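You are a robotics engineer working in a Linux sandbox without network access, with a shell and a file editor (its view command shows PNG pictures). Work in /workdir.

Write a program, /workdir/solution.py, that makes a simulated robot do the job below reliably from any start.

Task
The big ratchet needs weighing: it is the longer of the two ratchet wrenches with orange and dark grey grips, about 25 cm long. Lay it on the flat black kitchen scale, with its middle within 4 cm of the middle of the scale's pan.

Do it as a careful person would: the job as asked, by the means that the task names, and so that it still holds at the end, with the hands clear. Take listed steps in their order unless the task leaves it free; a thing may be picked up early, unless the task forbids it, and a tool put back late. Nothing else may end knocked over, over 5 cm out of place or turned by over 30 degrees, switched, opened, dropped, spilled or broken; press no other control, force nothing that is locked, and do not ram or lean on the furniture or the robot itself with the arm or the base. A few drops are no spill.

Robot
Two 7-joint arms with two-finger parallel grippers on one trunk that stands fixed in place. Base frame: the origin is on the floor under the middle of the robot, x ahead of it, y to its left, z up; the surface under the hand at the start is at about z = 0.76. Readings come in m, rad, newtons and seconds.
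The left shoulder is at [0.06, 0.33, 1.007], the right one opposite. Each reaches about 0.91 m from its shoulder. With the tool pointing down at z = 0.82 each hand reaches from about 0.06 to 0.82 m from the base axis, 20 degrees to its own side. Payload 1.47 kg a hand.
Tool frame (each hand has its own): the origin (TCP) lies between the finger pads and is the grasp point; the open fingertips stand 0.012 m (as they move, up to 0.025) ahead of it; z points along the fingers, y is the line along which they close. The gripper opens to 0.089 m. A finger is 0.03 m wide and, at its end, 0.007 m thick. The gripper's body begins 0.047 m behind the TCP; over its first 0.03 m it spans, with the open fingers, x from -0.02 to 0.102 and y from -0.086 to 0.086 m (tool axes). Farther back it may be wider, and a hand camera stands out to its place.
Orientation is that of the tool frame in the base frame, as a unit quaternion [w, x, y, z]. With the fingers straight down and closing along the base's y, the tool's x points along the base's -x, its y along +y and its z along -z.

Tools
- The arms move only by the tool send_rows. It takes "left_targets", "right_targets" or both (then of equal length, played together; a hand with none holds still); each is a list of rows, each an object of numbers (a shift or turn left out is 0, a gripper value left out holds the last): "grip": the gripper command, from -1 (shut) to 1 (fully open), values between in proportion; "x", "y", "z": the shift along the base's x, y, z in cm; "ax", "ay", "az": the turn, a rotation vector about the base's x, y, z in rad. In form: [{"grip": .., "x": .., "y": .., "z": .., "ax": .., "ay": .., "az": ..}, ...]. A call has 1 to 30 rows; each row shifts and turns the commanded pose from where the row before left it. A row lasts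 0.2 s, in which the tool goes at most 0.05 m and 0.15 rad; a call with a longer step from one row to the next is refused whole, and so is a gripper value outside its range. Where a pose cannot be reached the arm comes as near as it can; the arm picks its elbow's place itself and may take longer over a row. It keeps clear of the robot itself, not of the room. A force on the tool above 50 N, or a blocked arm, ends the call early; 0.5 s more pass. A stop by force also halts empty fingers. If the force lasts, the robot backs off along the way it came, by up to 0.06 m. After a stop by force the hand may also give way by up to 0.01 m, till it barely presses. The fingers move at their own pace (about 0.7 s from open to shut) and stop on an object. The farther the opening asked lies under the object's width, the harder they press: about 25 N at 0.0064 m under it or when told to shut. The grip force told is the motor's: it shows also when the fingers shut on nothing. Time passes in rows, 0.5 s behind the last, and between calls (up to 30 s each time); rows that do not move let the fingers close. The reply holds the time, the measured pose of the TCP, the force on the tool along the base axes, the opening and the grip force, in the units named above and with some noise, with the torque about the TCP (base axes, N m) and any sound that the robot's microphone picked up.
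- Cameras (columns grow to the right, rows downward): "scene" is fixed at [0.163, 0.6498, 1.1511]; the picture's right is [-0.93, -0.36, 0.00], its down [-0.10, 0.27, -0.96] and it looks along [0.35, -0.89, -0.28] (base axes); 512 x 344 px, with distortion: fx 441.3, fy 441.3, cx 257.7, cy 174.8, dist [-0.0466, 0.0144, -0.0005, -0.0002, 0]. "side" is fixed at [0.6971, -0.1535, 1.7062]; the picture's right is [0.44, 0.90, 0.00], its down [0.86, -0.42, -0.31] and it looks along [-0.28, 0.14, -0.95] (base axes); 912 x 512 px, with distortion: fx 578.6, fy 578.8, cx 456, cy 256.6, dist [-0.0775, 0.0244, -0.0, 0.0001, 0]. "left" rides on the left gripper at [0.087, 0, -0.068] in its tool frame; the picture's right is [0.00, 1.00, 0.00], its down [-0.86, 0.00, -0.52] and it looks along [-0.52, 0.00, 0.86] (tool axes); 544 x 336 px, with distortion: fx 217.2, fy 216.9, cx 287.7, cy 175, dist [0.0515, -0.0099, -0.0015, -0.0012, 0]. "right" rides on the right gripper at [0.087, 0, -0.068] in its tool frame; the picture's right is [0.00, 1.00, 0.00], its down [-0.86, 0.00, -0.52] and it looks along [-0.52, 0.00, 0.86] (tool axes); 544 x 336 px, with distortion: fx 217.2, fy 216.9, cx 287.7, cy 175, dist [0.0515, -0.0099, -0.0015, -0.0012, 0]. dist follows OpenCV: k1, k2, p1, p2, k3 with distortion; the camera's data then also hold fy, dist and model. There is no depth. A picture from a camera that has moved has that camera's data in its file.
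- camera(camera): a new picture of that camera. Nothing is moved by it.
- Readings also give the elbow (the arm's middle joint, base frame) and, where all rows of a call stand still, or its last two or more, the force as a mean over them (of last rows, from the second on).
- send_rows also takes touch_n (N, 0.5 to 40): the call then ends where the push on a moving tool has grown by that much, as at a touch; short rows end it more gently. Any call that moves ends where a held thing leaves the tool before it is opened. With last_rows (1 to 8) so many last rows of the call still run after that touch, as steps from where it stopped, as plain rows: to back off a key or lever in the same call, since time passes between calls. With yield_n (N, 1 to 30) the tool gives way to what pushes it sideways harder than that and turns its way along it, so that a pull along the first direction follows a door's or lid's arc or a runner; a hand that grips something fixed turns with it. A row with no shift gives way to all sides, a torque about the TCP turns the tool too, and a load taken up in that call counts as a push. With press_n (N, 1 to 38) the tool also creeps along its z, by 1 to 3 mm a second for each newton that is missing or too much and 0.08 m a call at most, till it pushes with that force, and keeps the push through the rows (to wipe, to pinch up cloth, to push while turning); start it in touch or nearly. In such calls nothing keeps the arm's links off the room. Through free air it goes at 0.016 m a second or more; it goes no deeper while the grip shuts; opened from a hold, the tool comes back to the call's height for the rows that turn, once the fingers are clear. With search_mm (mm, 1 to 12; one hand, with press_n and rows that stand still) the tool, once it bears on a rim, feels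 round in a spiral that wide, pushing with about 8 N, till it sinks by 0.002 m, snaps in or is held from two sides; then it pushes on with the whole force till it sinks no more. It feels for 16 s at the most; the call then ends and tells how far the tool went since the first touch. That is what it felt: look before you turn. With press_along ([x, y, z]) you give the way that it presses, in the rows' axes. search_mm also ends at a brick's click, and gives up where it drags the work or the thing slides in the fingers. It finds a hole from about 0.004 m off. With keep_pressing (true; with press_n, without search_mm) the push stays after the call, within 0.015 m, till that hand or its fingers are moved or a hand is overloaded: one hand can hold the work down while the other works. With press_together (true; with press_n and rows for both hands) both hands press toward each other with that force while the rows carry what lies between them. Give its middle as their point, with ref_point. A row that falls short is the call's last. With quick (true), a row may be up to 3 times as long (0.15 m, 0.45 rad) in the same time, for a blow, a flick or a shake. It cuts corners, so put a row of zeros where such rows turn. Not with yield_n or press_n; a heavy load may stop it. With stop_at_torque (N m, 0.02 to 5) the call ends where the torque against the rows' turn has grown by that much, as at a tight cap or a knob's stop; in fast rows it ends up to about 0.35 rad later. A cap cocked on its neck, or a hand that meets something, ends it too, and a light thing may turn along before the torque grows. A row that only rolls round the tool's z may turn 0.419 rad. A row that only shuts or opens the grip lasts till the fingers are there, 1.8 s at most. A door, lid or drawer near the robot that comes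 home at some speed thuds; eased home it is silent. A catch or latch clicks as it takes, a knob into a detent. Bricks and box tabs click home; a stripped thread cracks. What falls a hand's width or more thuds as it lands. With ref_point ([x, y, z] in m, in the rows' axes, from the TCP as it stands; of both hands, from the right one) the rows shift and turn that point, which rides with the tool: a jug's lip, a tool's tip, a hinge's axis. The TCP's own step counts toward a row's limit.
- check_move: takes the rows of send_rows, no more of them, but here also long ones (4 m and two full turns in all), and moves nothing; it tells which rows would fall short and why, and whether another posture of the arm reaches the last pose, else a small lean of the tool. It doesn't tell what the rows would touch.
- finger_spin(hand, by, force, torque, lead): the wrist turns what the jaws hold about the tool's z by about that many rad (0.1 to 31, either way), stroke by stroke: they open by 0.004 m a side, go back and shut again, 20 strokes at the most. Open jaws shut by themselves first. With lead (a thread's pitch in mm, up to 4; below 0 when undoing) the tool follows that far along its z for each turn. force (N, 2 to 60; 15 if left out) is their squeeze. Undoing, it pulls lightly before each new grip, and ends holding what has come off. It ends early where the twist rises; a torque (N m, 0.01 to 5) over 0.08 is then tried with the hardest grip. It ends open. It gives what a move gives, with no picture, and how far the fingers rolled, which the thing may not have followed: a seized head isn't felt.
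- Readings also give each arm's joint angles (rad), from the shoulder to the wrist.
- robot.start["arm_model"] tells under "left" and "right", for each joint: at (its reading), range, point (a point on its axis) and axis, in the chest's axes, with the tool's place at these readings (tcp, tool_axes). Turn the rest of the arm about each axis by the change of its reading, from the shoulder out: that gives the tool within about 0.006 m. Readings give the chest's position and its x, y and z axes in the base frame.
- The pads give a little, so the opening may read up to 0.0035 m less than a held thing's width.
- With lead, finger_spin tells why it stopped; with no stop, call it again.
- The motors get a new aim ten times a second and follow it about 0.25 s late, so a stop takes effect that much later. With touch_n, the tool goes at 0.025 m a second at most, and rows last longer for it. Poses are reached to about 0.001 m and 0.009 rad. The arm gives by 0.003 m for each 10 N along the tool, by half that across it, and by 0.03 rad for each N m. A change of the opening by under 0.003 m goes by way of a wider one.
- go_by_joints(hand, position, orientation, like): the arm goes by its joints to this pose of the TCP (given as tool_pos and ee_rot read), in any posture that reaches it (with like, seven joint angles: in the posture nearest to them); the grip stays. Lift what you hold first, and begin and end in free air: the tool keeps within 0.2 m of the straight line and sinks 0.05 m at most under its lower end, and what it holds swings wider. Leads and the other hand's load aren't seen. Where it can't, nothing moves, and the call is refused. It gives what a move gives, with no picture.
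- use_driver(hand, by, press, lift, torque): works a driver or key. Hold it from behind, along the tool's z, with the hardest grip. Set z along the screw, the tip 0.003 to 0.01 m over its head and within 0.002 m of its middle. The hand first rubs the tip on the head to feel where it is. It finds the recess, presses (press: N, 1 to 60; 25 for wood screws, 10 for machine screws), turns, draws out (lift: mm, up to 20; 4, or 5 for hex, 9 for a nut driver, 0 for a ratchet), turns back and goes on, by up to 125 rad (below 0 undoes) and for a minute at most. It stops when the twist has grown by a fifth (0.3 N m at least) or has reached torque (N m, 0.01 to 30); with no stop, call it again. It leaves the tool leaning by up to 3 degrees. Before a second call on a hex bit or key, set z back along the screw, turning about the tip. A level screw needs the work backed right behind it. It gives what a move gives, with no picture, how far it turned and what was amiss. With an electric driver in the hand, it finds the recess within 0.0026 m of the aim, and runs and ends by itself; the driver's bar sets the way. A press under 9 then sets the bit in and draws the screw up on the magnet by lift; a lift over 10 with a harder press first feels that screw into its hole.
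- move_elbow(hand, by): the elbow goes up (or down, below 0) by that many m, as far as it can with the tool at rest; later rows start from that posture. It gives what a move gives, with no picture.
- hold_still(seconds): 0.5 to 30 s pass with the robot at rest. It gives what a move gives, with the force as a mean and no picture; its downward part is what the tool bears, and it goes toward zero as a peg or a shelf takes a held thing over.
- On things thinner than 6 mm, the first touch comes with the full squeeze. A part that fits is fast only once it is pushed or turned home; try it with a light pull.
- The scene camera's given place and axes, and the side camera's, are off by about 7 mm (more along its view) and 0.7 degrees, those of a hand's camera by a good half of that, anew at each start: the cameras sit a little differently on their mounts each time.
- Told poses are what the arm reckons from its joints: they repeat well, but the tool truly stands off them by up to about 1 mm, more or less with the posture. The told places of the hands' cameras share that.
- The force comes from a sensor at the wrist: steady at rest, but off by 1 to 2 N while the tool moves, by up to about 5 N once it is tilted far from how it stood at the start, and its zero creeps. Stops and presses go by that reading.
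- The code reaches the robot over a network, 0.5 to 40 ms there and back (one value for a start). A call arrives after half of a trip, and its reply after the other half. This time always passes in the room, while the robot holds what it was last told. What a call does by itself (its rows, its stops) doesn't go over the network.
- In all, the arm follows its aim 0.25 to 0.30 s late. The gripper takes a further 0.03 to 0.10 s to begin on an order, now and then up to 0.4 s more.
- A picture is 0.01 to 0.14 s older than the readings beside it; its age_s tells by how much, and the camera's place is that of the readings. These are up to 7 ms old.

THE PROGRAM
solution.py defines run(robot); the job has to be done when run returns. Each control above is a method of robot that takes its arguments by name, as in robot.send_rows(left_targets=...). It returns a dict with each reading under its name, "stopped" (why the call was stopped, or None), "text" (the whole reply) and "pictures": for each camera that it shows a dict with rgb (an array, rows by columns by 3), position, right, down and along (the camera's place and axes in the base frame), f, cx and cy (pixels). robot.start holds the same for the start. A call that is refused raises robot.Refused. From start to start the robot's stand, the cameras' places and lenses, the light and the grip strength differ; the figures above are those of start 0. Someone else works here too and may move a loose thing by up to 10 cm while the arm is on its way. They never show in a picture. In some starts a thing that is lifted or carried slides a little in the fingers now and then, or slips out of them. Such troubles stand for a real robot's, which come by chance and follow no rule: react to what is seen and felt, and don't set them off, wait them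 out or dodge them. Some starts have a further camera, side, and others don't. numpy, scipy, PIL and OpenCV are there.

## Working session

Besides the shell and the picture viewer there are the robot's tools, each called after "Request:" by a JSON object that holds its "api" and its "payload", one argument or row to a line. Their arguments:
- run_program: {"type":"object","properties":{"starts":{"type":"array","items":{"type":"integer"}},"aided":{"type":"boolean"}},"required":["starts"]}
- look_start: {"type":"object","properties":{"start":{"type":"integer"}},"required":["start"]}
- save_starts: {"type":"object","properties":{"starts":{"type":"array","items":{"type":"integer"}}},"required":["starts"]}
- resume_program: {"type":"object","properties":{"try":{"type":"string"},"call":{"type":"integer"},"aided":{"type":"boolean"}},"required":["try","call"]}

Start 0 reads:
time_s: 0.0
left_tool_pos: [0.4495, 0.1091, 1.0297]
left_ee_rot: [0.0, 0.001, 1.0, 0.0]
left_wrist_force: [0.0, 0.0, 0.0]
left_ft_torque: [0.0, 0.0, 0.0]
left_width: 0.0888
left_grasp_force: 0.2
left_joint angles: [0.562, -0.105, -0.045, 1.976, -0.005, 1.269, -2.623]
left_elbow: [0.0798, 0.3198, 1.3041]
right_tool_pos: [0.4655, -0.245, 1.003]
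right_ee_rot: [0.001, 0.001, 1.0, 0.0]
right_wrist_force: [0.0, 0.0, 0.0]
right_ft_torque: [0.0, 0.0, 0.0]
right_width: 0.0888
right_grasp_force: 0.0
right_joint angles: [1.628, -0.672, -1.136, 2.117, -0.613, 1.384, -2.419]
right_elbow: [0.117, -0.492, 1.2501]
chest position: [-0.0001, -0.0, 1.0069]
chest axes: [[1.0, -0.0002, 0.0], [0.0002, 1.0, 0.0], [0.0, 0.0, 1.0]]
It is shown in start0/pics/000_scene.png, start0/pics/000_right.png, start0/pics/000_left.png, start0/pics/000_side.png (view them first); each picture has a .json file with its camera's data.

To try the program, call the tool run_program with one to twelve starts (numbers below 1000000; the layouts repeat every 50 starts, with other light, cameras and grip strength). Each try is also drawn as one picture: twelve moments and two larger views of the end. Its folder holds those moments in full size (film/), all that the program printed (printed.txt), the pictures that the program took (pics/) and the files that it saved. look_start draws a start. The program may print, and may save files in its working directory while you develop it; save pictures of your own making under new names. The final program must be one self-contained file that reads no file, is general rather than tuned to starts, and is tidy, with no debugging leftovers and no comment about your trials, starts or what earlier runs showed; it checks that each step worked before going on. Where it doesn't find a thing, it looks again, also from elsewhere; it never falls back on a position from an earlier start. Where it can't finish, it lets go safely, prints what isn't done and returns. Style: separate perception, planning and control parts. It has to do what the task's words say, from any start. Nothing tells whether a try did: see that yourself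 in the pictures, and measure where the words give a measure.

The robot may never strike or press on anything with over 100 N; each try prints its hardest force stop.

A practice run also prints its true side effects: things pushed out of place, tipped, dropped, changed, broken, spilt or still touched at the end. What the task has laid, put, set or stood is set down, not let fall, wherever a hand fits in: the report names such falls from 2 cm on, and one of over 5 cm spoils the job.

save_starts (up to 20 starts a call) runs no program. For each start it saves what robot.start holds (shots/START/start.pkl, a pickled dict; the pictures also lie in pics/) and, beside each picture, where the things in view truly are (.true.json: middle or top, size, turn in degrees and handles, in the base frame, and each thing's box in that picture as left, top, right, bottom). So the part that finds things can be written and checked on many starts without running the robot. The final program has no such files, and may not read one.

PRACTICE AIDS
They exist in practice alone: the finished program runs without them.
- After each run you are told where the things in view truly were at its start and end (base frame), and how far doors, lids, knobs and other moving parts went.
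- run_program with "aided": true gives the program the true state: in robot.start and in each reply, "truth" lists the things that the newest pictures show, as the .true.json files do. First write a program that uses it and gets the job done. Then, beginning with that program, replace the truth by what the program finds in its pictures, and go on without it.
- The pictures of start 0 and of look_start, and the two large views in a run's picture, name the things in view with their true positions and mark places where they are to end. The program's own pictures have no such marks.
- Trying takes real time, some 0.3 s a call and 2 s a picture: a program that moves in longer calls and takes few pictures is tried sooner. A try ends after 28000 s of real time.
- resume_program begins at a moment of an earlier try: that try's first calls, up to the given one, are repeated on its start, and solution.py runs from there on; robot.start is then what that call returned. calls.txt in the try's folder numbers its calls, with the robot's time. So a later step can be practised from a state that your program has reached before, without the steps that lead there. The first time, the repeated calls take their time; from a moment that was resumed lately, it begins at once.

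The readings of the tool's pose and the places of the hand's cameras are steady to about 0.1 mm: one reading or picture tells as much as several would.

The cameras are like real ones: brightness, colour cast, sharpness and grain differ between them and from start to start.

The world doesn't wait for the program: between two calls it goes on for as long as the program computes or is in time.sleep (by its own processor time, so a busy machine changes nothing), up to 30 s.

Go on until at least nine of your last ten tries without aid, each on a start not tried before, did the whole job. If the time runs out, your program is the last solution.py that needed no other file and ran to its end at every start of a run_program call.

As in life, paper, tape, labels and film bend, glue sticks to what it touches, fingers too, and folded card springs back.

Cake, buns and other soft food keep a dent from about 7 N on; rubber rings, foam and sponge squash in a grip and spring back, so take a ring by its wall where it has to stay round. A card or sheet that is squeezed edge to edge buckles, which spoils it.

```bash
cd /workdir; ls -laR . | head -50; for f in start0/pics/*.json; do echo $f; cat $f; echo; done; nproc; python3 -V; pip list 2>/dev/null
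```

```text
.:
total 16
drwxr-xr-x  4 agent agent 4096 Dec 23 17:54 .
drwxr-xr-x 22 root  root  4096 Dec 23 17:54 ..
drwxr-xr-x  2 agent agent 4096 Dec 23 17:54 pics
drwxr-xr-x  3 agent agent 4096 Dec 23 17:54 start0

./pics:
total 8
drwxr-xr-x 2 agent agent 4096 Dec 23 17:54 .
drwxr-xr-x 4 agent agent 4096 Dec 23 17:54 ..

./start0:
total 12
drwxr-xr-x 3 agent agent 4096 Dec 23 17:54 .
drwxr-xr-x 4 agent agent 4096 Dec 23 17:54 ..
drwxr-xr-x 2 agent agent 4096 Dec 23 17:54 pics

./start0/pics:
total 1708
drwxr-xr-x 2 agent agent   4096 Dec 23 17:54 .
drwxr-xr-x 3 agent agent   4096 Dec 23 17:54 ..
-rw-r--r-- 1 agent agent    275 Jan  1  1970 000_left.json
-rw-r--r-- 1 agent agent 314807 Jan  1  1970 000_left.png
-rw-r--r-- 1 agent agent    275 Jan  1  1970 000_right.json
-rw-r--r-- 1 agent agent 299034 Jan  1  1970 000_right.png
-rw-r--r-- 1 agent agent    278 Jan  1  1970 000_scene.json
-rw-r--r-- 1 agent agent 295676 Jan  1  1970 000_scene.png
-rw-r--r-- 1 agent agent    272 Jan  1  1970 000_side.json
-rw-r--r-- 1 agent agent 806472 Jan  1  1970 000_side.png
start0/pics/000_left.json
{"position": [0.3642, 0.1099, 1.0973], "right": [0.0005, 1.0, 0.0006], "down": [0.8562, -0.0007, 0.5167], "along": [0.5167, 0.0002, -0.8562], "f": 217.2, "cx": 287.7, "cy": 175.0, "fy": 216.9, "dist": [0.0515, -0.0099, -0.0015, -0.0012, 0], "model": "radial", "age_s": 0.079}
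start0/pics/000_right.json
{"position": [0.3785, -0.2452, 1.0703], "right": [0.0004, 1.0, 0.0014], "down": [0.8557, -0.0011, 0.5176], "along": [0.5176, 0.001, -0.8557], "f": 217.2, "cx": 287.7, "cy": 175.0, "fy": 216.9, "dist": [0.0515, -0.0099, -0.0015, -0.0012, 0], "model": "radial", "age_s": 0.067}
start0/pics/000_scene.json
{"position": [0.163, 0.6498, 1.1511], "right": [-0.9329, -0.3602, 0.0], "down": [-0.1025, 0.2654, -0.9587], "along": [0.3453, -0.8943, -0.2845], "f": 441.3, "cx": 257.7, "cy": 174.8, "fy": 441.3, "dist": [-0.0466, 0.0144, -0.0005, -0.0002, 0], "model": "radial", "age_s": 0.091}
start0/pics/000_side.json
{"position": [0.6971, -0.1535, 1.7062], "right": [0.4372, 0.8994, 0.0], "down": [0.8553, -0.4158, -0.3091], "along": [-0.278, 0.1352, -0.951], "f": 578.6, "cx": 456.0, "cy": 256.6, "fy": 578.8, "dist": [-0.0775, 0.0244, -0.0, 0.0001, 0], "model": "radial", "age_s": 0.071}
2
Python 3.13.15
```

View /workdir/start0/pics/000_scene.png

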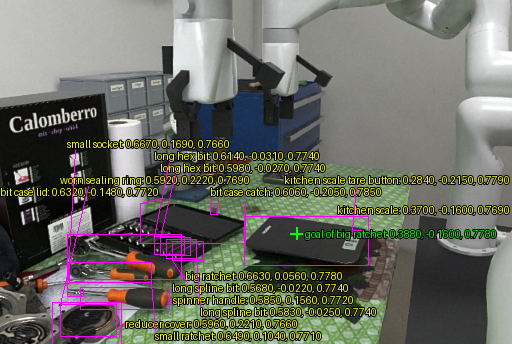

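View /workdir/start0/pics/000_side.png

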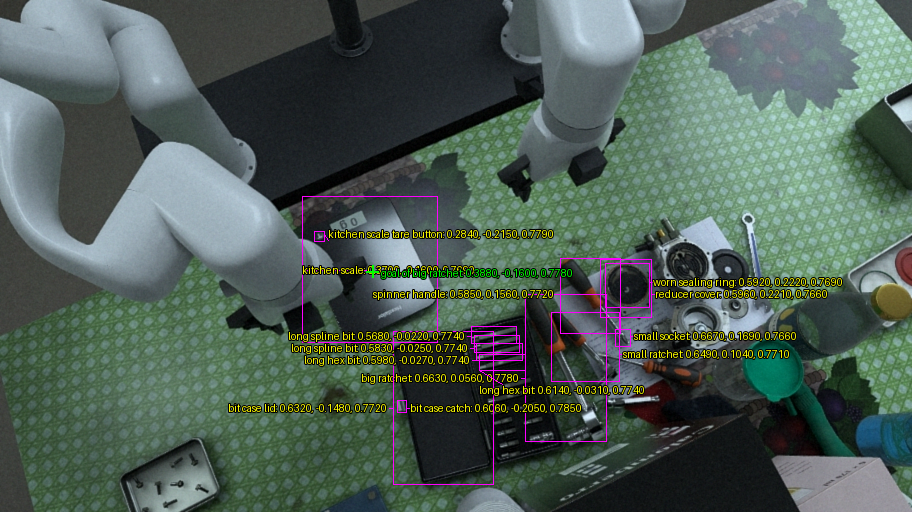

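View /workdir/start0/pics/000_left.png

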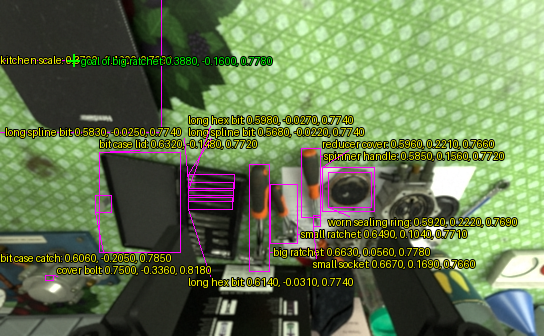

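View /workdir/start0/pics/000_right.png

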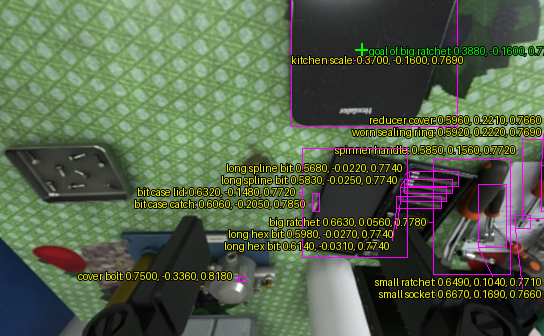

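Request:
{"api": "save_starts", "payload": {
  "starts": [0,1,2,3,4,5,6,7,8,9,10,11,12,13,14,15,16,17,18,19]
}}

```text
shots/0: start.pkl, pics/000_scene.true.json, pics/000_right.true.json, pics/000_left.true.json, pics/000_side.true.json
shots/1: start.pkl, pics/000_scene.true.json, pics/000_right.true.json, pics/000_left.true.json, pics/000_side.true.json
shots/2: start.pkl, pics/000_scene.true.json, pics/000_right.true.json, pics/000_left.true.json, pics/000_side.true.json
shots/3: start.pkl, pics/000_scene.true.json, pics/000_right.true.json, pics/000_left.true.json, pics/000_side.true.json
shots/4: start.pkl, pics/000_scene.true.json, pics/000_right.true.json, pics/000_left.true.json, pics/000_side.true.json
shots/5: start.pkl, pics/000_scene.true.json, pics/000_right.true.json, pics/000_left.true.json, pics/000_side.true.json
shots/6: start.pkl, pics/000_scene.true.json, pics/000_right.true.json, pics/000_left.true.json, pics/000_side.true.json
shots/7: start.pkl, pics/000_scene.true.json, pics/000_right.true.json, pics/000_left.true.json, pics/000_side.true.json
shots/8: start.pkl, pics/000_scene.true.json, pics/000_right.true.json, pics/000_left.true.json, pics/000_side.true.json
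shots/9: start.pkl, pics/000_scene.true.json, pics/000_right.true.json, pics/000_left.true.json, pics/000_side.true.json
shots/10: start.pkl, pics/000_scene.true.json, pics/000_right.true.json, pics/000_left.true.json, pics/000_side.true.json
shots/11: start.pkl, pics/000_scene.true.json, pics/000_right.true.json, pics/000_left.true.json, pics/000_side.true.json
shots/12: start.pkl, pics/000_scene.true.json, pics/000_right.true.json, pics/000_left.true.json, pics/000_side.true.json
shots/13: start.pkl, pics/000_scene.true.json, pics/000_right.true.json, pics/000_left.true.json, pics/000_side.true.json
shots/14: start.pkl, pics/000_scene.true.json, pics/000_right.true.json, pics/000_left.true.json, pics/000_side.true.json
shots/15: start.pkl, pics/000_scene.true.json, pics/000_right.true.json, pics/000_left.true.json, pics/000_side.true.json
shots/16: start.pkl, pics/000_scene.true.json, pics/000_right.true.json, pics/000_left.true.json, pics/000_side.true.json
shots/17: start.pkl, pics/000_scene.true.json, pics/000_right.true.json, pics/000_left.true.json, pics/000_side.true.json
shots/18: start.pkl, pics/000_scene.true.json, pics/000_right.true.json, pics/000_left.true.json, pics/000_side.true.json
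shots/19: start.pkl, pics/000_scene.true.json, pics/000_right.true.json, pics/000_left.true.json, pics/000_side.true.json
```

```bash
cd /workdir; mkdir -p dev; cat > dev/summ.py <<'E'
import pickle,json,glob,sys,os
import numpy as np
for i in sorted(int(x) for x in os.listdir('shots')):
    s=pickle.load(open(f'shots/{i}/start.pkl','rb'))
    th={}
    for f in glob.glob(f'shots/{i}/pics/*.true.json'):
        for t in json.load(open(f))['things']: th[t['name']]=t
    print(i, list(s['pictures']), 'L',s['left_tool_pos'],'R',s['right_tool_pos'], s['chest position'])
    for n in ['big ratchet','small ratchet','spinner handle','kitchen scale','kitchen scale pan','bit case lid']:
        t=th.get(n)
        if t: print('    ',n,t.get('centre',t.get('top')),t.get('size'),t.get('yaw'),t.get('tilt'),t.get('foot_top_z'))
        else: print('    ',n,'missing')
E
python3 dev/summ.py
```

```text
0 ['scene', 'right', 'left', 'side'] L [0.4495, 0.1091, 1.0297] R [0.4655, -0.245, 1.003] [-0.0001, -0.0, 1.0069]
     big ratchet [0.663, 0.056, 0.778] [0.25, 0.039, 0.033] 177.0 101 [0.753, 0.804]
     small ratchet [0.649, 0.104, 0.771] [0.144, 0.025, 0.021] -164.0 101 [0.755, 0.788]
     spinner handle [0.585, 0.156, 0.772] [0.029, 0.029, 0.153] 100.0 94 [0.75, 0.793]
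     kitchen scale [0.37, -0.16, 0.769] [0.17, 0.22, 0.018] -90.0 0 [0.76, 0.778]
     kitchen scale pan [0.388, -0.16, 0.778] [0.146, 0.14] -90.0 None None
     bit case lid [0.632, -0.148, 0.772] None None None None
1 ['scene', 'right', 'left', 'side'] L [0.4397, 0.2466, 0.9988] R [0.375, -0.113, 1.0808] [-0.0002, -0.0001, 1.007]
     big ratchet [0.663, 0.156, 0.778] [0.25, 0.039, 0.033] 177.0 101 [0.753, 0.804]
     small ratchet [0.649, 0.204, 0.771] [0.144, 0.025, 0.021] -164.0 101 [0.755, 0.788]
     spinner handle [0.585, 0.256, 0.772] [0.029, 0.029, 0.153] 100.0 94 [0.75, 0.793]
     kitchen scale [0.37, -0.06, 0.769] [0.17, 0.22, 0.018] -90.0 0 [0.76, 0.778]
     kitchen scale pan [0.388, -0.06, 0.778] [0.146, 0.14] -90.0 None None
     bit case lid missing
2 ['scene', 'right', 'left', 'side'] L [0.4084, 0.2167, 1.0885] R [0.4112, -0.2122, 1.089] [-0.0001, -0.0, 1.007]
     big ratchet [0.663, 0.106, 0.778] [0.25, 0.039, 0.033] 177.0 101 [0.753, 0.804]
     small ratchet [0.649, 0.154, 0.771] [0.144, 0.025, 0.021] -164.0 101 [0.755, 0.788]
     spinner handle [0.585, 0.206, 0.772] [0.029, 0.029, 0.153] 100.0 94 [0.75, 0.793]
     kitchen scale [0.37, -0.11, 0.769] [0.17, 0.22, 0.018] -90.0 0 [0.76, 0.778]
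     kitchen scale pan [0.388, -0.11, 0.778] [0.146, 0.14] -90.0 None None
     bit case lid [0.632, -0.098, 0.772] None None None None
3 ['scene', 'right', 'left', 'side'] L [0.4418, 0.138, 1.0083] R [0.4227, -0.1883, 1.0653] [-0.0001, -0.0001, 1.007]
     big ratchet [0.663, 0.056, 0.778] [0.25, 0.039, 0.033] 177.0 101 [0.753, 0.804]
     small ratchet [0.649, 0.104, 0.771] [0.144, 0.025, 0.021] -164.0 101 [0.755, 0.788]
     spinner handle [0.585, 0.156, 0.772] [0.029, 0.029, 0.153] 100.0 94 [0.75, 0.793]
     kitchen scale [0.37, -0.16, 0.769] [0.17, 0.22, 0.018] -90.0 0 [0.76, 0.778]
     kitchen scale pan [0.388, -0.16, 0.778] [0.146, 0.14] -90.0 None None
     bit case lid missing
4 ['scene', 'right', 'left', 'side'] L [0.4877, 0.3278, 1.0048] R [0.3789, -0.1005, 1.061] [-0.0001, -0.0001, 1.0071]
     big ratchet [0.663, 0.156, 0.778] [0.25, 0.039, 0.033] 177.0 101 [0.753, 0.804]
     small ratchet [0.649, 0.204, 0.771] [0.144, 0.025, 0.021] -164.0 101 [0.755, 0.788]
     spinner handle [0.585, 0.256, 0.772] [0.029, 0.029, 0.153] 100.0 94 [0.75, 0.793]
     kitchen scale [0.37, -0.06, 0.769] [0.17, 0.22, 0.018] -90.0 0 [0.76, 0.778]
     kitchen scale pan [0.388, -0.06, 0.778] [0.146, 0.14] -90.0 None None
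     bit case lid missing
5 ['scene', 'right', 'left', 'side'] L [0.4075, 0.219, 1.0888] R [0.4388, -0.1476, 1.044] [0.0001, -0.0, 1.0069]
     big ratchet [0.663, 0.106, 0.778] [0.25, 0.039, 0.033] 177.0 101 [0.753, 0.804]
     small ratchet missing
     spinner handle [0.585, 0.206, 0.772] [0.029, 0.029, 0.153] 100.0 94 [0.75, 0.793]
     kitchen scale [0.37, -0.11, 0.769] [0.17, 0.22, 0.018] -90.0 0 [0.76, 0.778]
     kitchen scale pan [0.388, -0.11, 0.778] [0.146, 0.14] -90.0 None None
     bit case lid [0.632, -0.098, 0.772] None None None None
6 ['scene', 'right', 'left', 'side'] L [0.4332, 0.1627, 1.0407] R [0.4206, -0.193, 1.0563] [-0.0, -0.0001, 1.0068]
     big ratchet [0.663, 0.056, 0.778] [0.25, 0.039, 0.033] 177.0 101 [0.753, 0.804]
     small ratchet [0.649, 0.104, 0.771] [0.144, 0.025, 0.021] -164.0 101 [0.755, 0.788]
     spinner handle [0.585, 0.156, 0.772] [0.029, 0.029, 0.153] 100.0 94 [0.75, 0.793]
     kitchen scale [0.37, -0.16, 0.769] [0.17, 0.22, 0.018] -90.0 0 [0.76, 0.778]
     kitchen scale pan [0.388, -0.16, 0.778] [0.146, 0.14] -90.0 None None
     bit case lid [0.632, -0.148, 0.772] None None None None
7 ['scene', 'right', 'left', 'side'] L [0.4243, 0.1846, 1.0756] R [0.3636, -0.1442, 1.0844] [0.0002, -0.0001, 1.0071]
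     big ratchet [0.663, 0.156, 0.778] [0.25, 0.039, 0.033] 177.0 101 [0.753, 0.804]
     small ratchet [0.649, 0.204, 0.771] [0.144, 0.025, 0.021] -164.0 101 [0.755, 0.788]
     spinner handle [0.585, 0.256, 0.772] [0.029, 0.029, 0.153] 100.0 94 [0.75, 0.793]
     kitchen scale [0.37, -0.06, 0.769] [0.17, 0.22, 0.018] -90.0 0 [0.76, 0.778]
     kitchen scale pan [0.388, -0.06, 0.778] [0.146, 0.14] -90.0 None None
     bit case lid missing
8 ['scene', 'right', 'left', 'side'] L [0.3537, 0.6024, 1.0845] R [0.4382, -0.1492, 1.0587] [0.0002, -0.0002, 1.007]
     big ratchet [0.663, 0.106, 0.778] [0.25, 0.039, 0.033] 177.0 101 [0.753, 0.804]
     small ratchet missing
     spinner handle missing
     kitchen scale [0.37, -0.11, 0.769] [0.17, 0.22, 0.018] -90.0 0 [0.76, 0.778]
     kitchen scale pan [0.388, -0.11, 0.778] [0.146, 0.14] -90.0 None None
     bit case lid [0.632, -0.098, 0.772] None None None None
9 ['scene', 'right', 'left', 'side'] L [0.473, 0.1308, 1.0607] R [0.4104, -0.2142, 1.0318] [0.0001, -0.0001, 1.0069]
     big ratchet [0.663, 0.056, 0.778] [0.25, 0.039, 0.033] 177.0 101 [0.753, 0.804]
     small ratchet [0.649, 0.104, 0.771] [0.144, 0.025, 0.021] -164.0 101 [0.755, 0.788]
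     spinner handle [0.585, 0.156, 0.772] [0.029, 0.029, 0.153] 100.0 94 [0.75, 0.793]
     kitchen scale [0.37, -0.16, 0.769] [0.17, 0.22, 0.018] -90.0 0 [0.76, 0.778]
     kitchen scale pan [0.388, -0.16, 0.778] [0.146, 0.14] -90.0 None None
     bit case lid [0.632, -0.148, 0.772] None None None None
10 ['scene', 'right', 'left', 'side'] L [0.4427, 0.2491, 1.0862] R [0.4852, -0.1235, 0.9893] [-0.0001, 0.0, 1.0071]
     big ratchet [0.663, 0.156, 0.778] [0.25, 0.039, 0.033] 177.0 101 [0.753, 0.804]
     small ratchet missing
     spinner handle [0.585, 0.256, 0.772] [0.029, 0.029, 0.153] 100.0 94 [0.75, 0.793]
     kitchen scale [0.37, -0.06, 0.769] [0.17, 0.22, 0.018] -90.0 0 [0.76, 0.778]
     kitchen scale pan [0.388, -0.06, 0.778] [0.146, 0.14] -90.0 None None
     bit case lid [0.632, -0.048, 0.772] None None None None
11 ['scene', 'right', 'left', 'side'] L [0.4372, 0.1524, 1.0196] R [0.496, -0.2472, 0.999] [0.0001, 0.0001, 1.007]
     big ratchet [0.663, 0.106, 0.778] [0.25, 0.039, 0.033] 177.0 101 [0.753, 0.804]
     small ratchet [0.649, 0.154, 0.771] [0.144, 0.025, 0.021] -164.0 101 [0.755, 0.788]
     spinner handle [0.585, 0.206, 0.772] [0.029, 0.029, 0.153] 100.0 94 [0.75, 0.793]
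     kitchen scale [0.37, -0.11, 0.769] [0.17, 0.22, 0.018] -90.0 0 [0.76, 0.778]
     kitchen scale pan [0.388, -0.11, 0.778] [0.146, 0.14] -90.0 None None
     bit case lid [0.632, -0.098, 0.772] None None None None
12 ['scene', 'right', 'left', 'side'] L [0.4368, 0.153, 0.9901] R [0.5509, -0.3342, 0.9908] [-0.0001, 0.0, 1.0069]
     big ratchet [0.663, 0.056, 0.778] [0.25, 0.039, 0.033] 177.0 101 [0.753, 0.804]
     small ratchet missing
     spinner handle [0.585, 0.156, 0.772] [0.029, 0.029, 0.153] 100.0 94 [0.75, 0.793]
     kitchen scale missing
     kitchen scale pan [0.388, -0.16, 0.778] [0.146, 0.14] -90.0 None None
     bit case lid [0.632, -0.148, 0.772] None None None None
13 ['scene', 'right', 'left', 'side'] L [0.4216, 0.1904, 1.0246] R [0.3687, -0.1329, 1.081] [0.0, -0.0, 1.007]
     big ratchet [0.663, 0.156, 0.778] [0.25, 0.039, 0.033] 177.0 101 [0.753, 0.804]
     small ratchet [0.649, 0.204, 0.771] [0.144, 0.025, 0.021] -164.0 101 [0.755, 0.788]
     spinner handle [0.585, 0.256, 0.772] [0.029, 0.029, 0.153] 100.0 94 [0.75, 0.793]
     kitchen scale [0.37, -0.06, 0.769] [0.17, 0.22, 0.018] -90.0 0 [0.76, 0.778]
     kitchen scale pan [0.388, -0.06, 0.778] [0.146, 0.14] -90.0 None None
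     bit case lid missing
14 ['scene', 'right', 'left', 'side'] L [0.4157, 0.203, 1.0548] R [0.4385, -0.1468, 0.9858] [0.0001, -0.0001, 1.0071]
     big ratchet [0.663, 0.106, 0.778] [0.25, 0.039, 0.033] 177.0 101 [0.753, 0.804]
     small ratchet missing
     spinner handle [0.585, 0.206, 0.772] [0.029, 0.029, 0.153] 100.0 94 [0.75, 0.793]
     kitchen scale [0.37, -0.11, 0.769] [0.17, 0.22, 0.018] -90.0 0 [0.76, 0.778]
     kitchen scale pan [0.388, -0.11, 0.778] [0.146, 0.14] -90.0 None None
     bit case lid [0.632, -0.098, 0.772] None None None None
15 ['scene', 'right', 'left', 'side'] L [0.4317, 0.1682, 1.0066] R [0.4634, -0.2484, 1.0233] [0.0, -0.0, 1.0069]
     big ratchet [0.663, 0.056, 0.778] [0.25, 0.039, 0.033] 177.0 101 [0.753, 0.804]
     small ratchet [0.649, 0.104, 0.771] [0.144, 0.025, 0.021] -164.0 101 [0.755, 0.788]
     spinner handle [0.585, 0.156, 0.772] [0.029, 0.029, 0.153] 100.0 94 [0.75, 0.793]
     kitchen scale [0.37, -0.16, 0.769] [0.17, 0.22, 0.018] -90.0 0 [0.76, 0.778]
     kitchen scale pan [0.388, -0.16, 0.778] [0.146, 0.14] -90.0 None None
     bit case lid [0.632, -0.148, 0.772] None None None None
16 ['scene', 'right', 'left', 'side'] L [0.4128, 0.2095, 1.0504] R [0.4391, -0.1448, 1.0256] [-0.0002, 0.0001, 1.0071]
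     big ratchet [0.663, 0.156, 0.778] [0.25, 0.039, 0.033] 177.0 101 [0.753, 0.804]
     small ratchet [0.649, 0.204, 0.771] [0.144, 0.025, 0.021] -164.0 101 [0.755, 0.788]
     spinner handle [0.585, 0.256, 0.772] [0.029, 0.029, 0.153] 100.0 94 [0.75, 0.793]
     kitchen scale [0.37, -0.06, 0.769] [0.17, 0.22, 0.018] -90.0 0 [0.76, 0.778]
     kitchen scale pan [0.388, -0.06, 0.778] [0.146, 0.14] -90.0 None None
     bit case lid [0.632, -0.048, 0.772] None None None None
17 ['scene', 'right', 'left', 'side'] L [0.4113, 0.2118, 1.0296] R [0.4817, -0.2038, 0.9833] [-0.0, 0.0001, 1.0069]
     big ratchet [0.663, 0.106, 0.778] [0.25, 0.039, 0.033] 177.0 101 [0.753, 0.804]
     small ratchet missing
     spinner handle [0.585, 0.206, 0.772] [0.029, 0.029, 0.153] 100.0 94 [0.75, 0.793]
     kitchen scale [0.37, -0.11, 0.769] [0.17, 0.22, 0.018] -90.0 0 [0.76, 0.778]
     kitchen scale pan [0.388, -0.11, 0.778] [0.146, 0.14] -90.0 None None
     bit case lid [0.632, -0.098, 0.772] None None None None
18 ['scene', 'right', 'left', 'side'] L [0.442, 0.1347, 0.985] R [0.3948, -0.2408, 1.0866] [-0.0001, -0.0002, 1.007]
     big ratchet [0.663, 0.056, 0.778] [0.25, 0.039, 0.033] 177.0 101 [0.753, 0.804]
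     small ratchet [0.649, 0.104, 0.771] [0.144, 0.025, 0.021] -164.0 101 [0.755, 0.788]
     spinner handle [0.585, 0.156, 0.772] [0.029, 0.029, 0.153] 100.0 94 [0.75, 0.793]
     kitchen scale [0.37, -0.16, 0.769] [0.17, 0.22, 0.018] -90.0 0 [0.76, 0.778]
     kitchen scale pan [0.388, -0.16, 0.778] [0.146, 0.14] -90.0 None None
     bit case lid missing
19 ['scene', 'right', 'left', 'side'] L [0.4194, 0.1953, 1.0888] R [0.4428, -0.1358, 1.0455] [0.0001, -0.0001, 1.0069]
     big ratchet [0.663, 0.156, 0.778] [0.25, 0.039, 0.033] 177.0 101 [0.753, 0.804]
     small ratchet [0.649, 0.204, 0.771] [0.144, 0.025, 0.021] -164.0 101 [0.755, 0.788]
     spinner handle [0.585, 0.256, 0.772] [0.029, 0.029, 0.153] 100.0 94 [0.75, 0.793]
     kitchen scale [0.37, -0.06, 0.769] [0.17, 0.22, 0.018] -90.0 0 [0.76, 0.778]
     kitchen scale pan [0.388, -0.06, 0.778] [0.146, 0.14] -90.0 None None
     bit case lid [0.632, -0.048, 0.772] None None None None
```

```bash
cd /workdir; cat > dev/mont.py <<'E'
import pickle,sys,cv2,numpy as np
cam=sys.argv[1]; ids=[int(x) for x in sys.argv[4:]]; cols=int(sys.argv[2]); sc=float(sys.argv[3])
ims=[]
for i in ids:
    s=pickle.load(open(f'shots/{i}/start.pkl','rb'))
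    if cam not in s['pictures']: continue
    im=cv2.resize(s['pictures'][cam]['rgb'][:,:,::-1],None,fx=sc,fy=sc,interpolation=cv2.INTER_CUBIC if sc>1 else cv2.INTER_AREA).copy()
    cv2.putText(im,str(i),(5,20),0,0.7,(0,255,255),2); ims.append(im)
while len(ims)%cols: ims.append(ims[0]*0)
cv2.imwrite(f'dev/m_{cam}.png',np.vstack([np.hstack(ims[i:i+cols]) for i in range(0,len(ims),cols)]))
E
python3 dev/mont.py side 2 1 0 1 2 3 4 5; python3 dev/mont.py left 3 1 0 1 2 3 4 5 6 7 8 9 10 11;python3 dev/mont.py scene 3 1 0 1 2 3 4 5 6 7 8 9 10 11
```

```text
(no output)
```

View /workdir/dev/m_side.png

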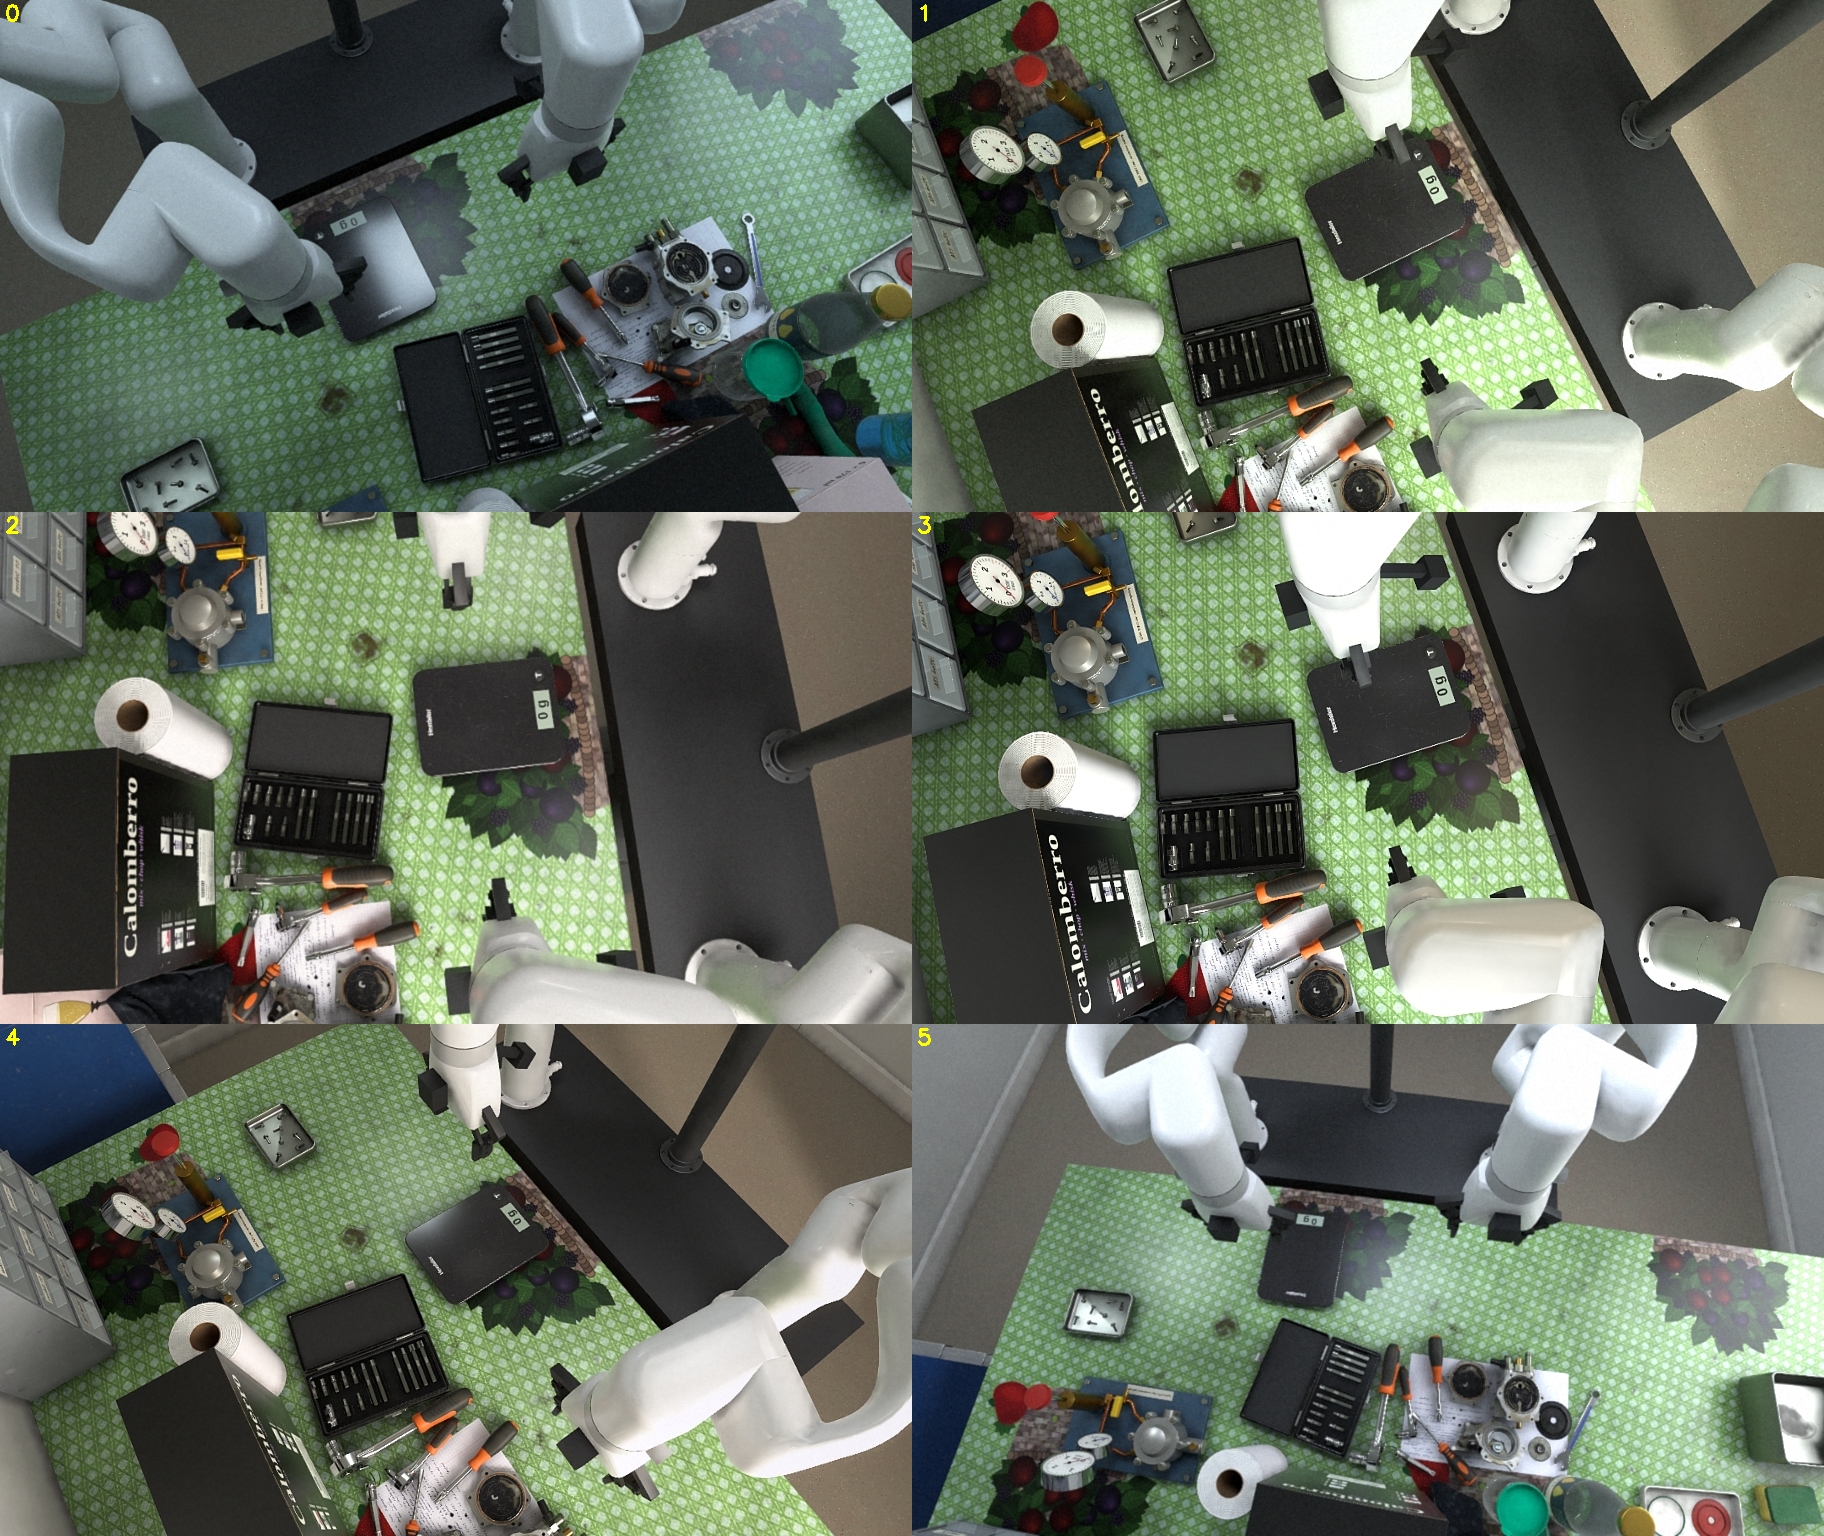

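View /workdir/dev/m_left.png

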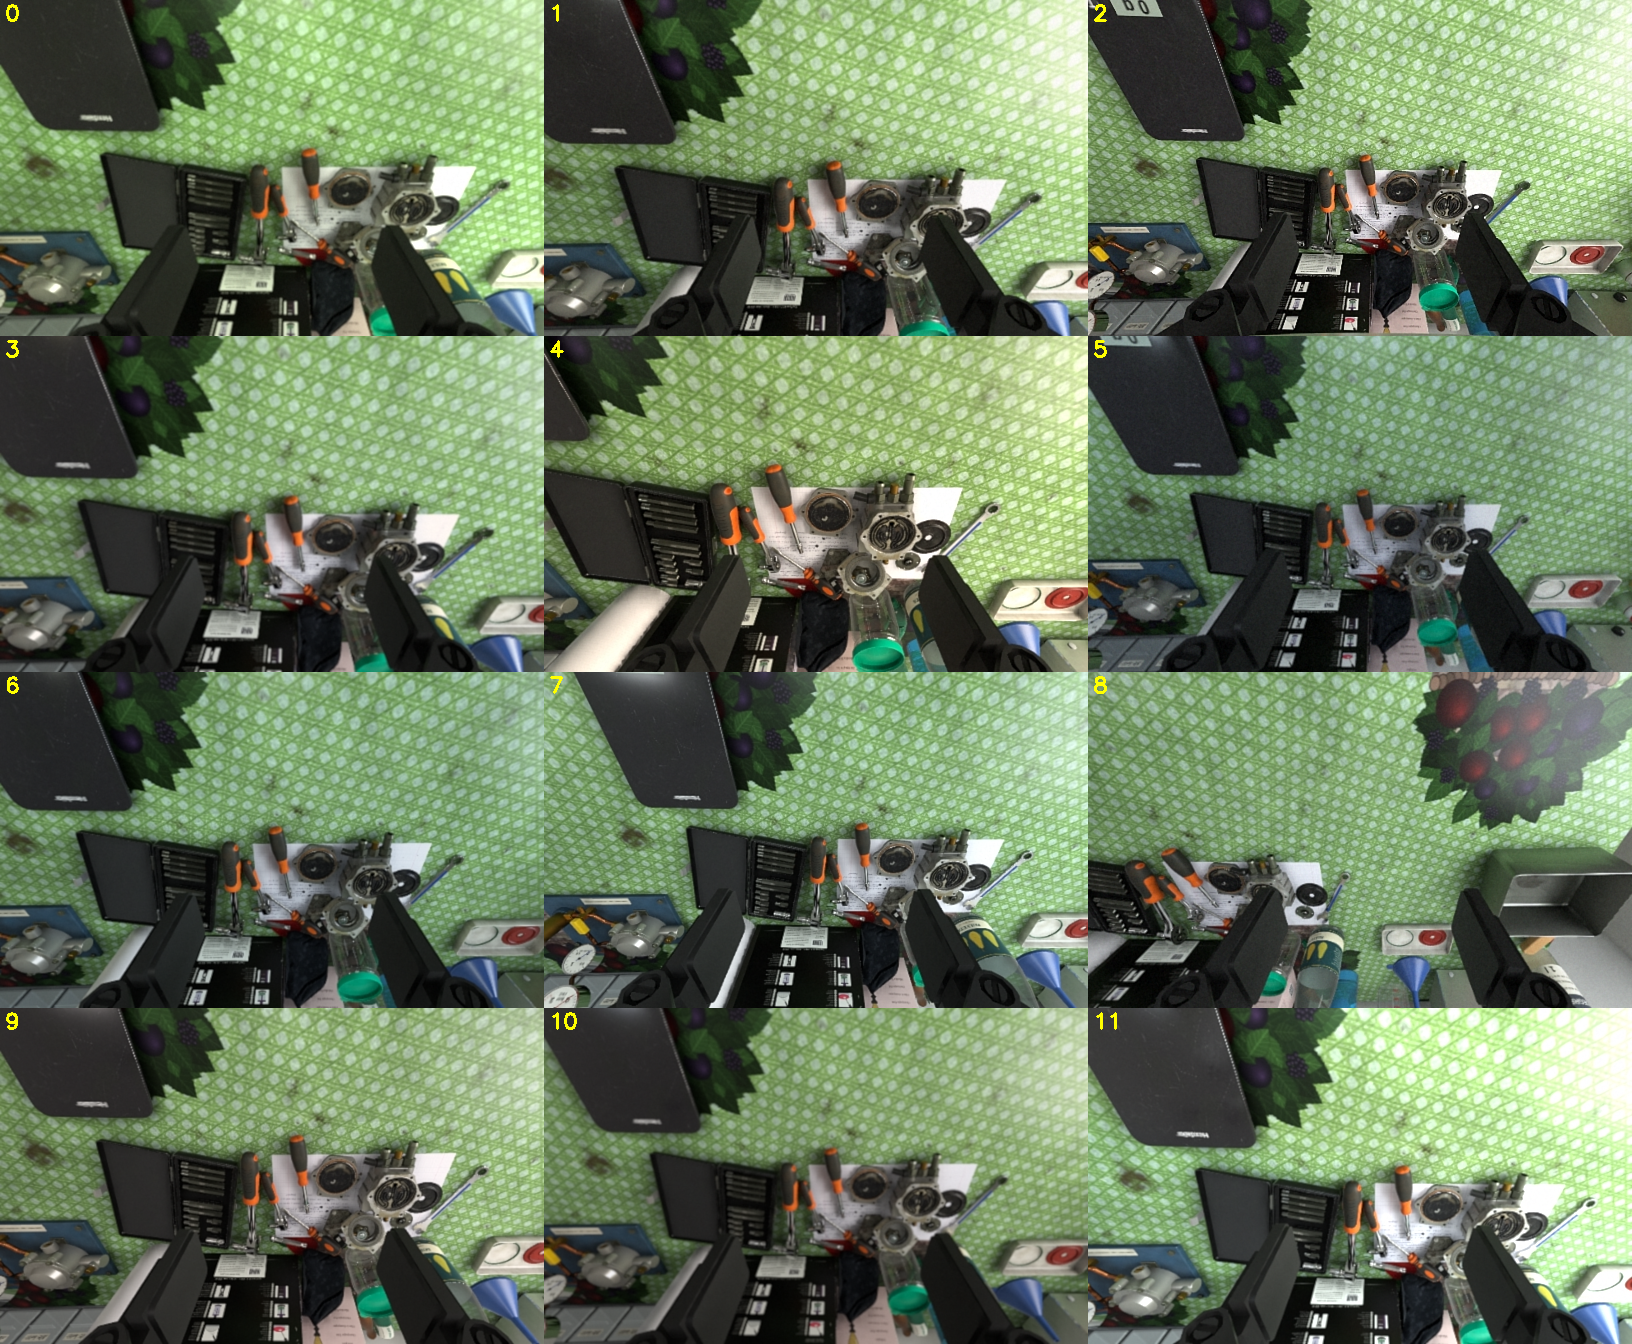

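View /workdir/dev/m_scene.png

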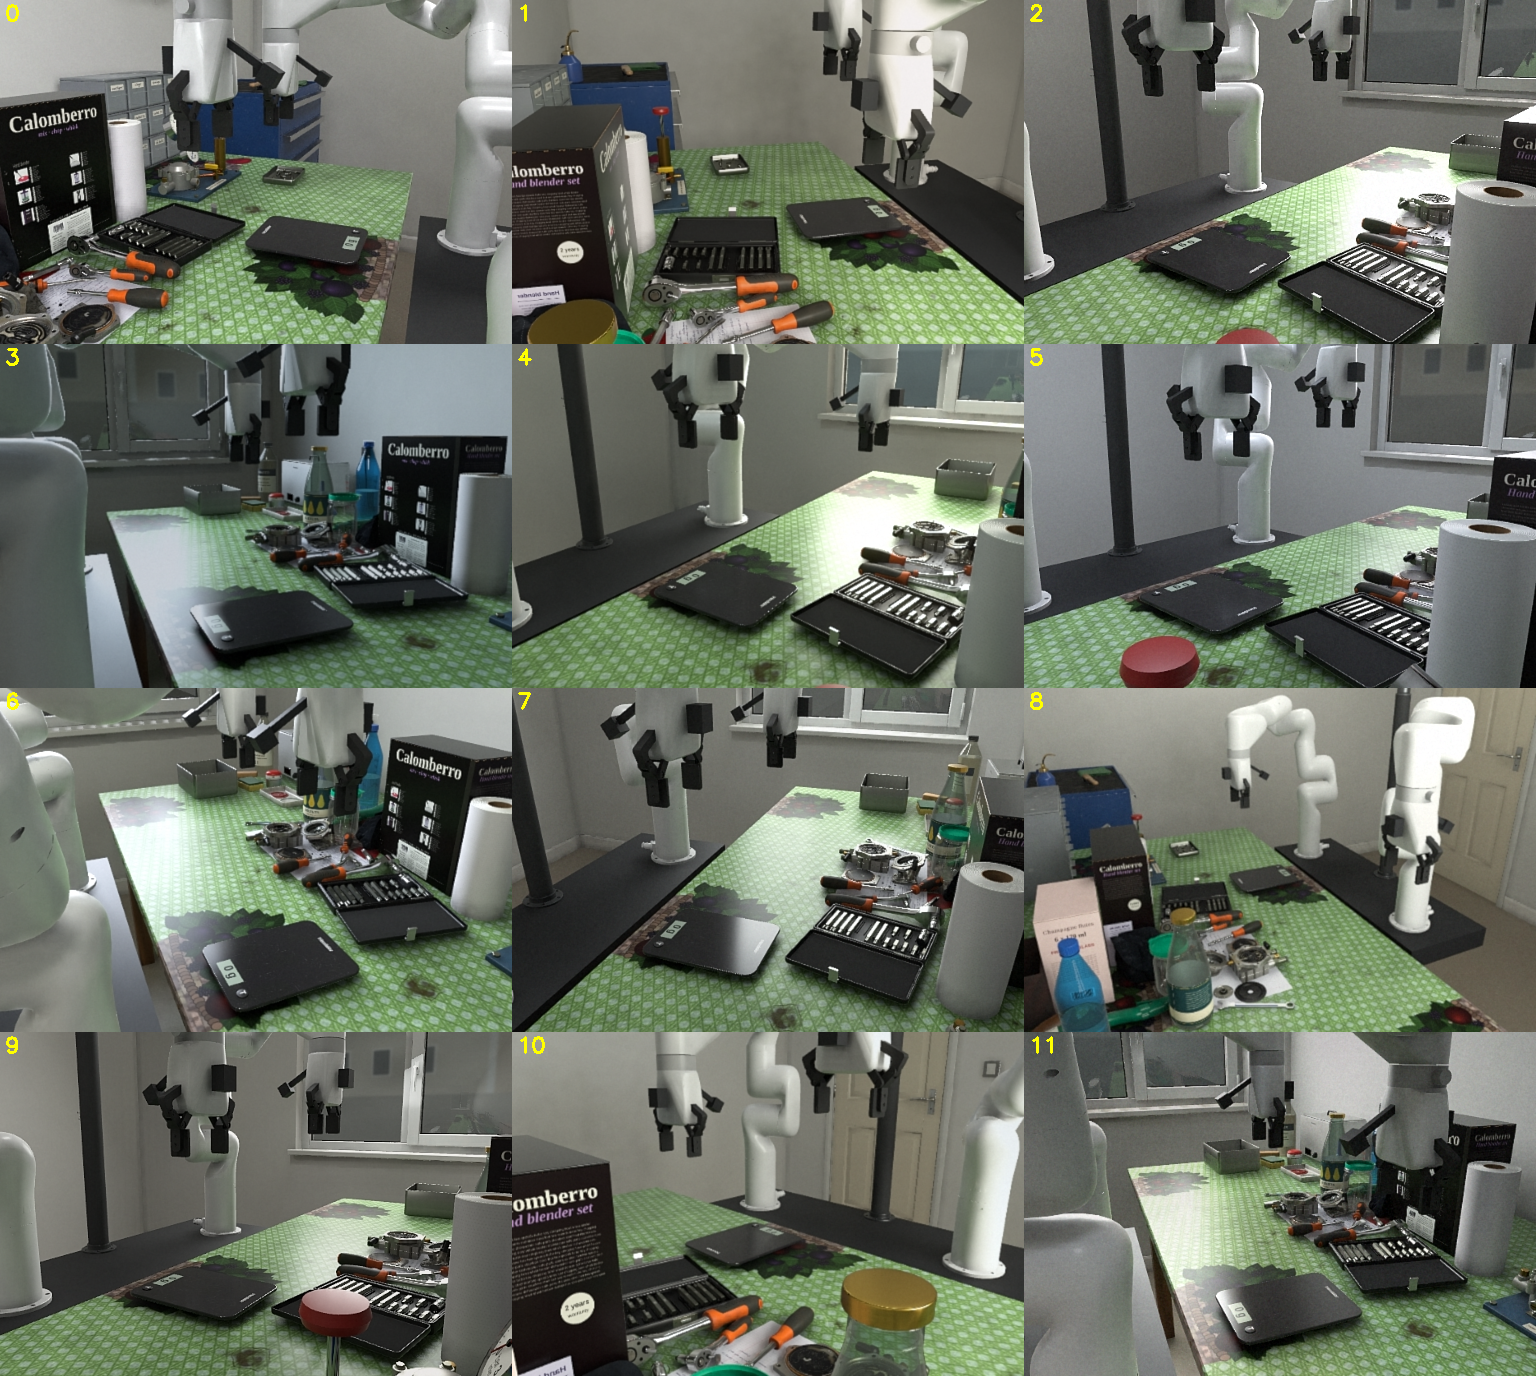

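```bash
cd /workdir; python3 -c "
import cv2,numpy as np,pickle
def g(i,c): return pickle.load(open(f'shots/{i}/start.pkl','rb'))['pictures'][c]['rgb'][:,:,::-1]
a=cv2.resize(g(2,'side')[300:460,200:440],None,fx=4,fy=4,interpolation=cv2.INTER_CUBIC)
b=cv2.resize(g(1,'scene')[230:344,100:340],None,fx=4,fy=4,interpolation=cv2.INTER_CUBIC)
cv2.imwrite('dev/z.png',np.vstack([a,b]))
"
cat > solution.py <<'E'
import numpy as np, pickle
from scipy.spatial.transform import Rotation as R

def rot(q): return R.from_quat([q[1],q[2],q[3],q[0]])
def goto(robot, st, hand, p, Rm, grip=None, **kw):
    p0=np.array(st[hand+'_tool_pos']); R0=rot(st[hand+'_ee_rot'])
    d=np.array(p)-p0; rv=(Rm*R0.inv()).as_rotvec()
    n=int(max(1,np.ceil(np.linalg.norm(d)/0.035),np.ceil(np.linalg.norm(rv)/0.12)))
    row=dict(x=d[0]*100/n,y=d[1]*100/n,z=d[2]*100/n,ax=rv[0]/n,ay=rv[1]/n,az=rv[2]/n)
    if grip is not None: row['grip']=grip
    r=robot.send_rows(**{hand+'_targets':[row]*n},**kw)
    return r
DOWN=R.from_matrix([[-1,0,0],[0,1,0],[0,0,-1]])
def ori(yaw,pitch): return R.from_euler('z',yaw,degrees=True)*R.from_euler('y',pitch,degrees=True)*DOWN
def run(robot):
    st=robot.start
    print(st.keys())
    print([m for m in dir(robot) if not m.startswith('_')])
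    T={t['name']:t for t in st['truth']}
    c=T['big ratchet']['centre']; s=T['kitchen scale']['centre']
    pics=[]
    st=goto(robot,st,'right',[0.35,-0.42,1.05],DOWN)
    print(st['text']); print(st.keys(), st['pictures'].keys())
    for p,o in [([0.55,c[1],0.98],ori(0,20)),([0.62,c[1],0.92],ori(0,20)),([0.62,c[1],0.88],ori(0,0)),([0.60,c[1]+0.08,0.92],ori(0,15)),([0.60,c[1]-0.08,0.92],ori(0,15)),([0.40,s[1],0.98],ori(0,25)),([0.38,s[1],0.95],ori(0,0))]:
        st=goto(robot,st,'left',p,o)
        print(st['text'])
        r=robot.camera(camera='left')
        print(r.keys(), r['text'])
        pics.append(r['pictures']['left'])
    pickle.dump(pics,open('explore.pkl','wb'))
E
```

```text
(no output)
```

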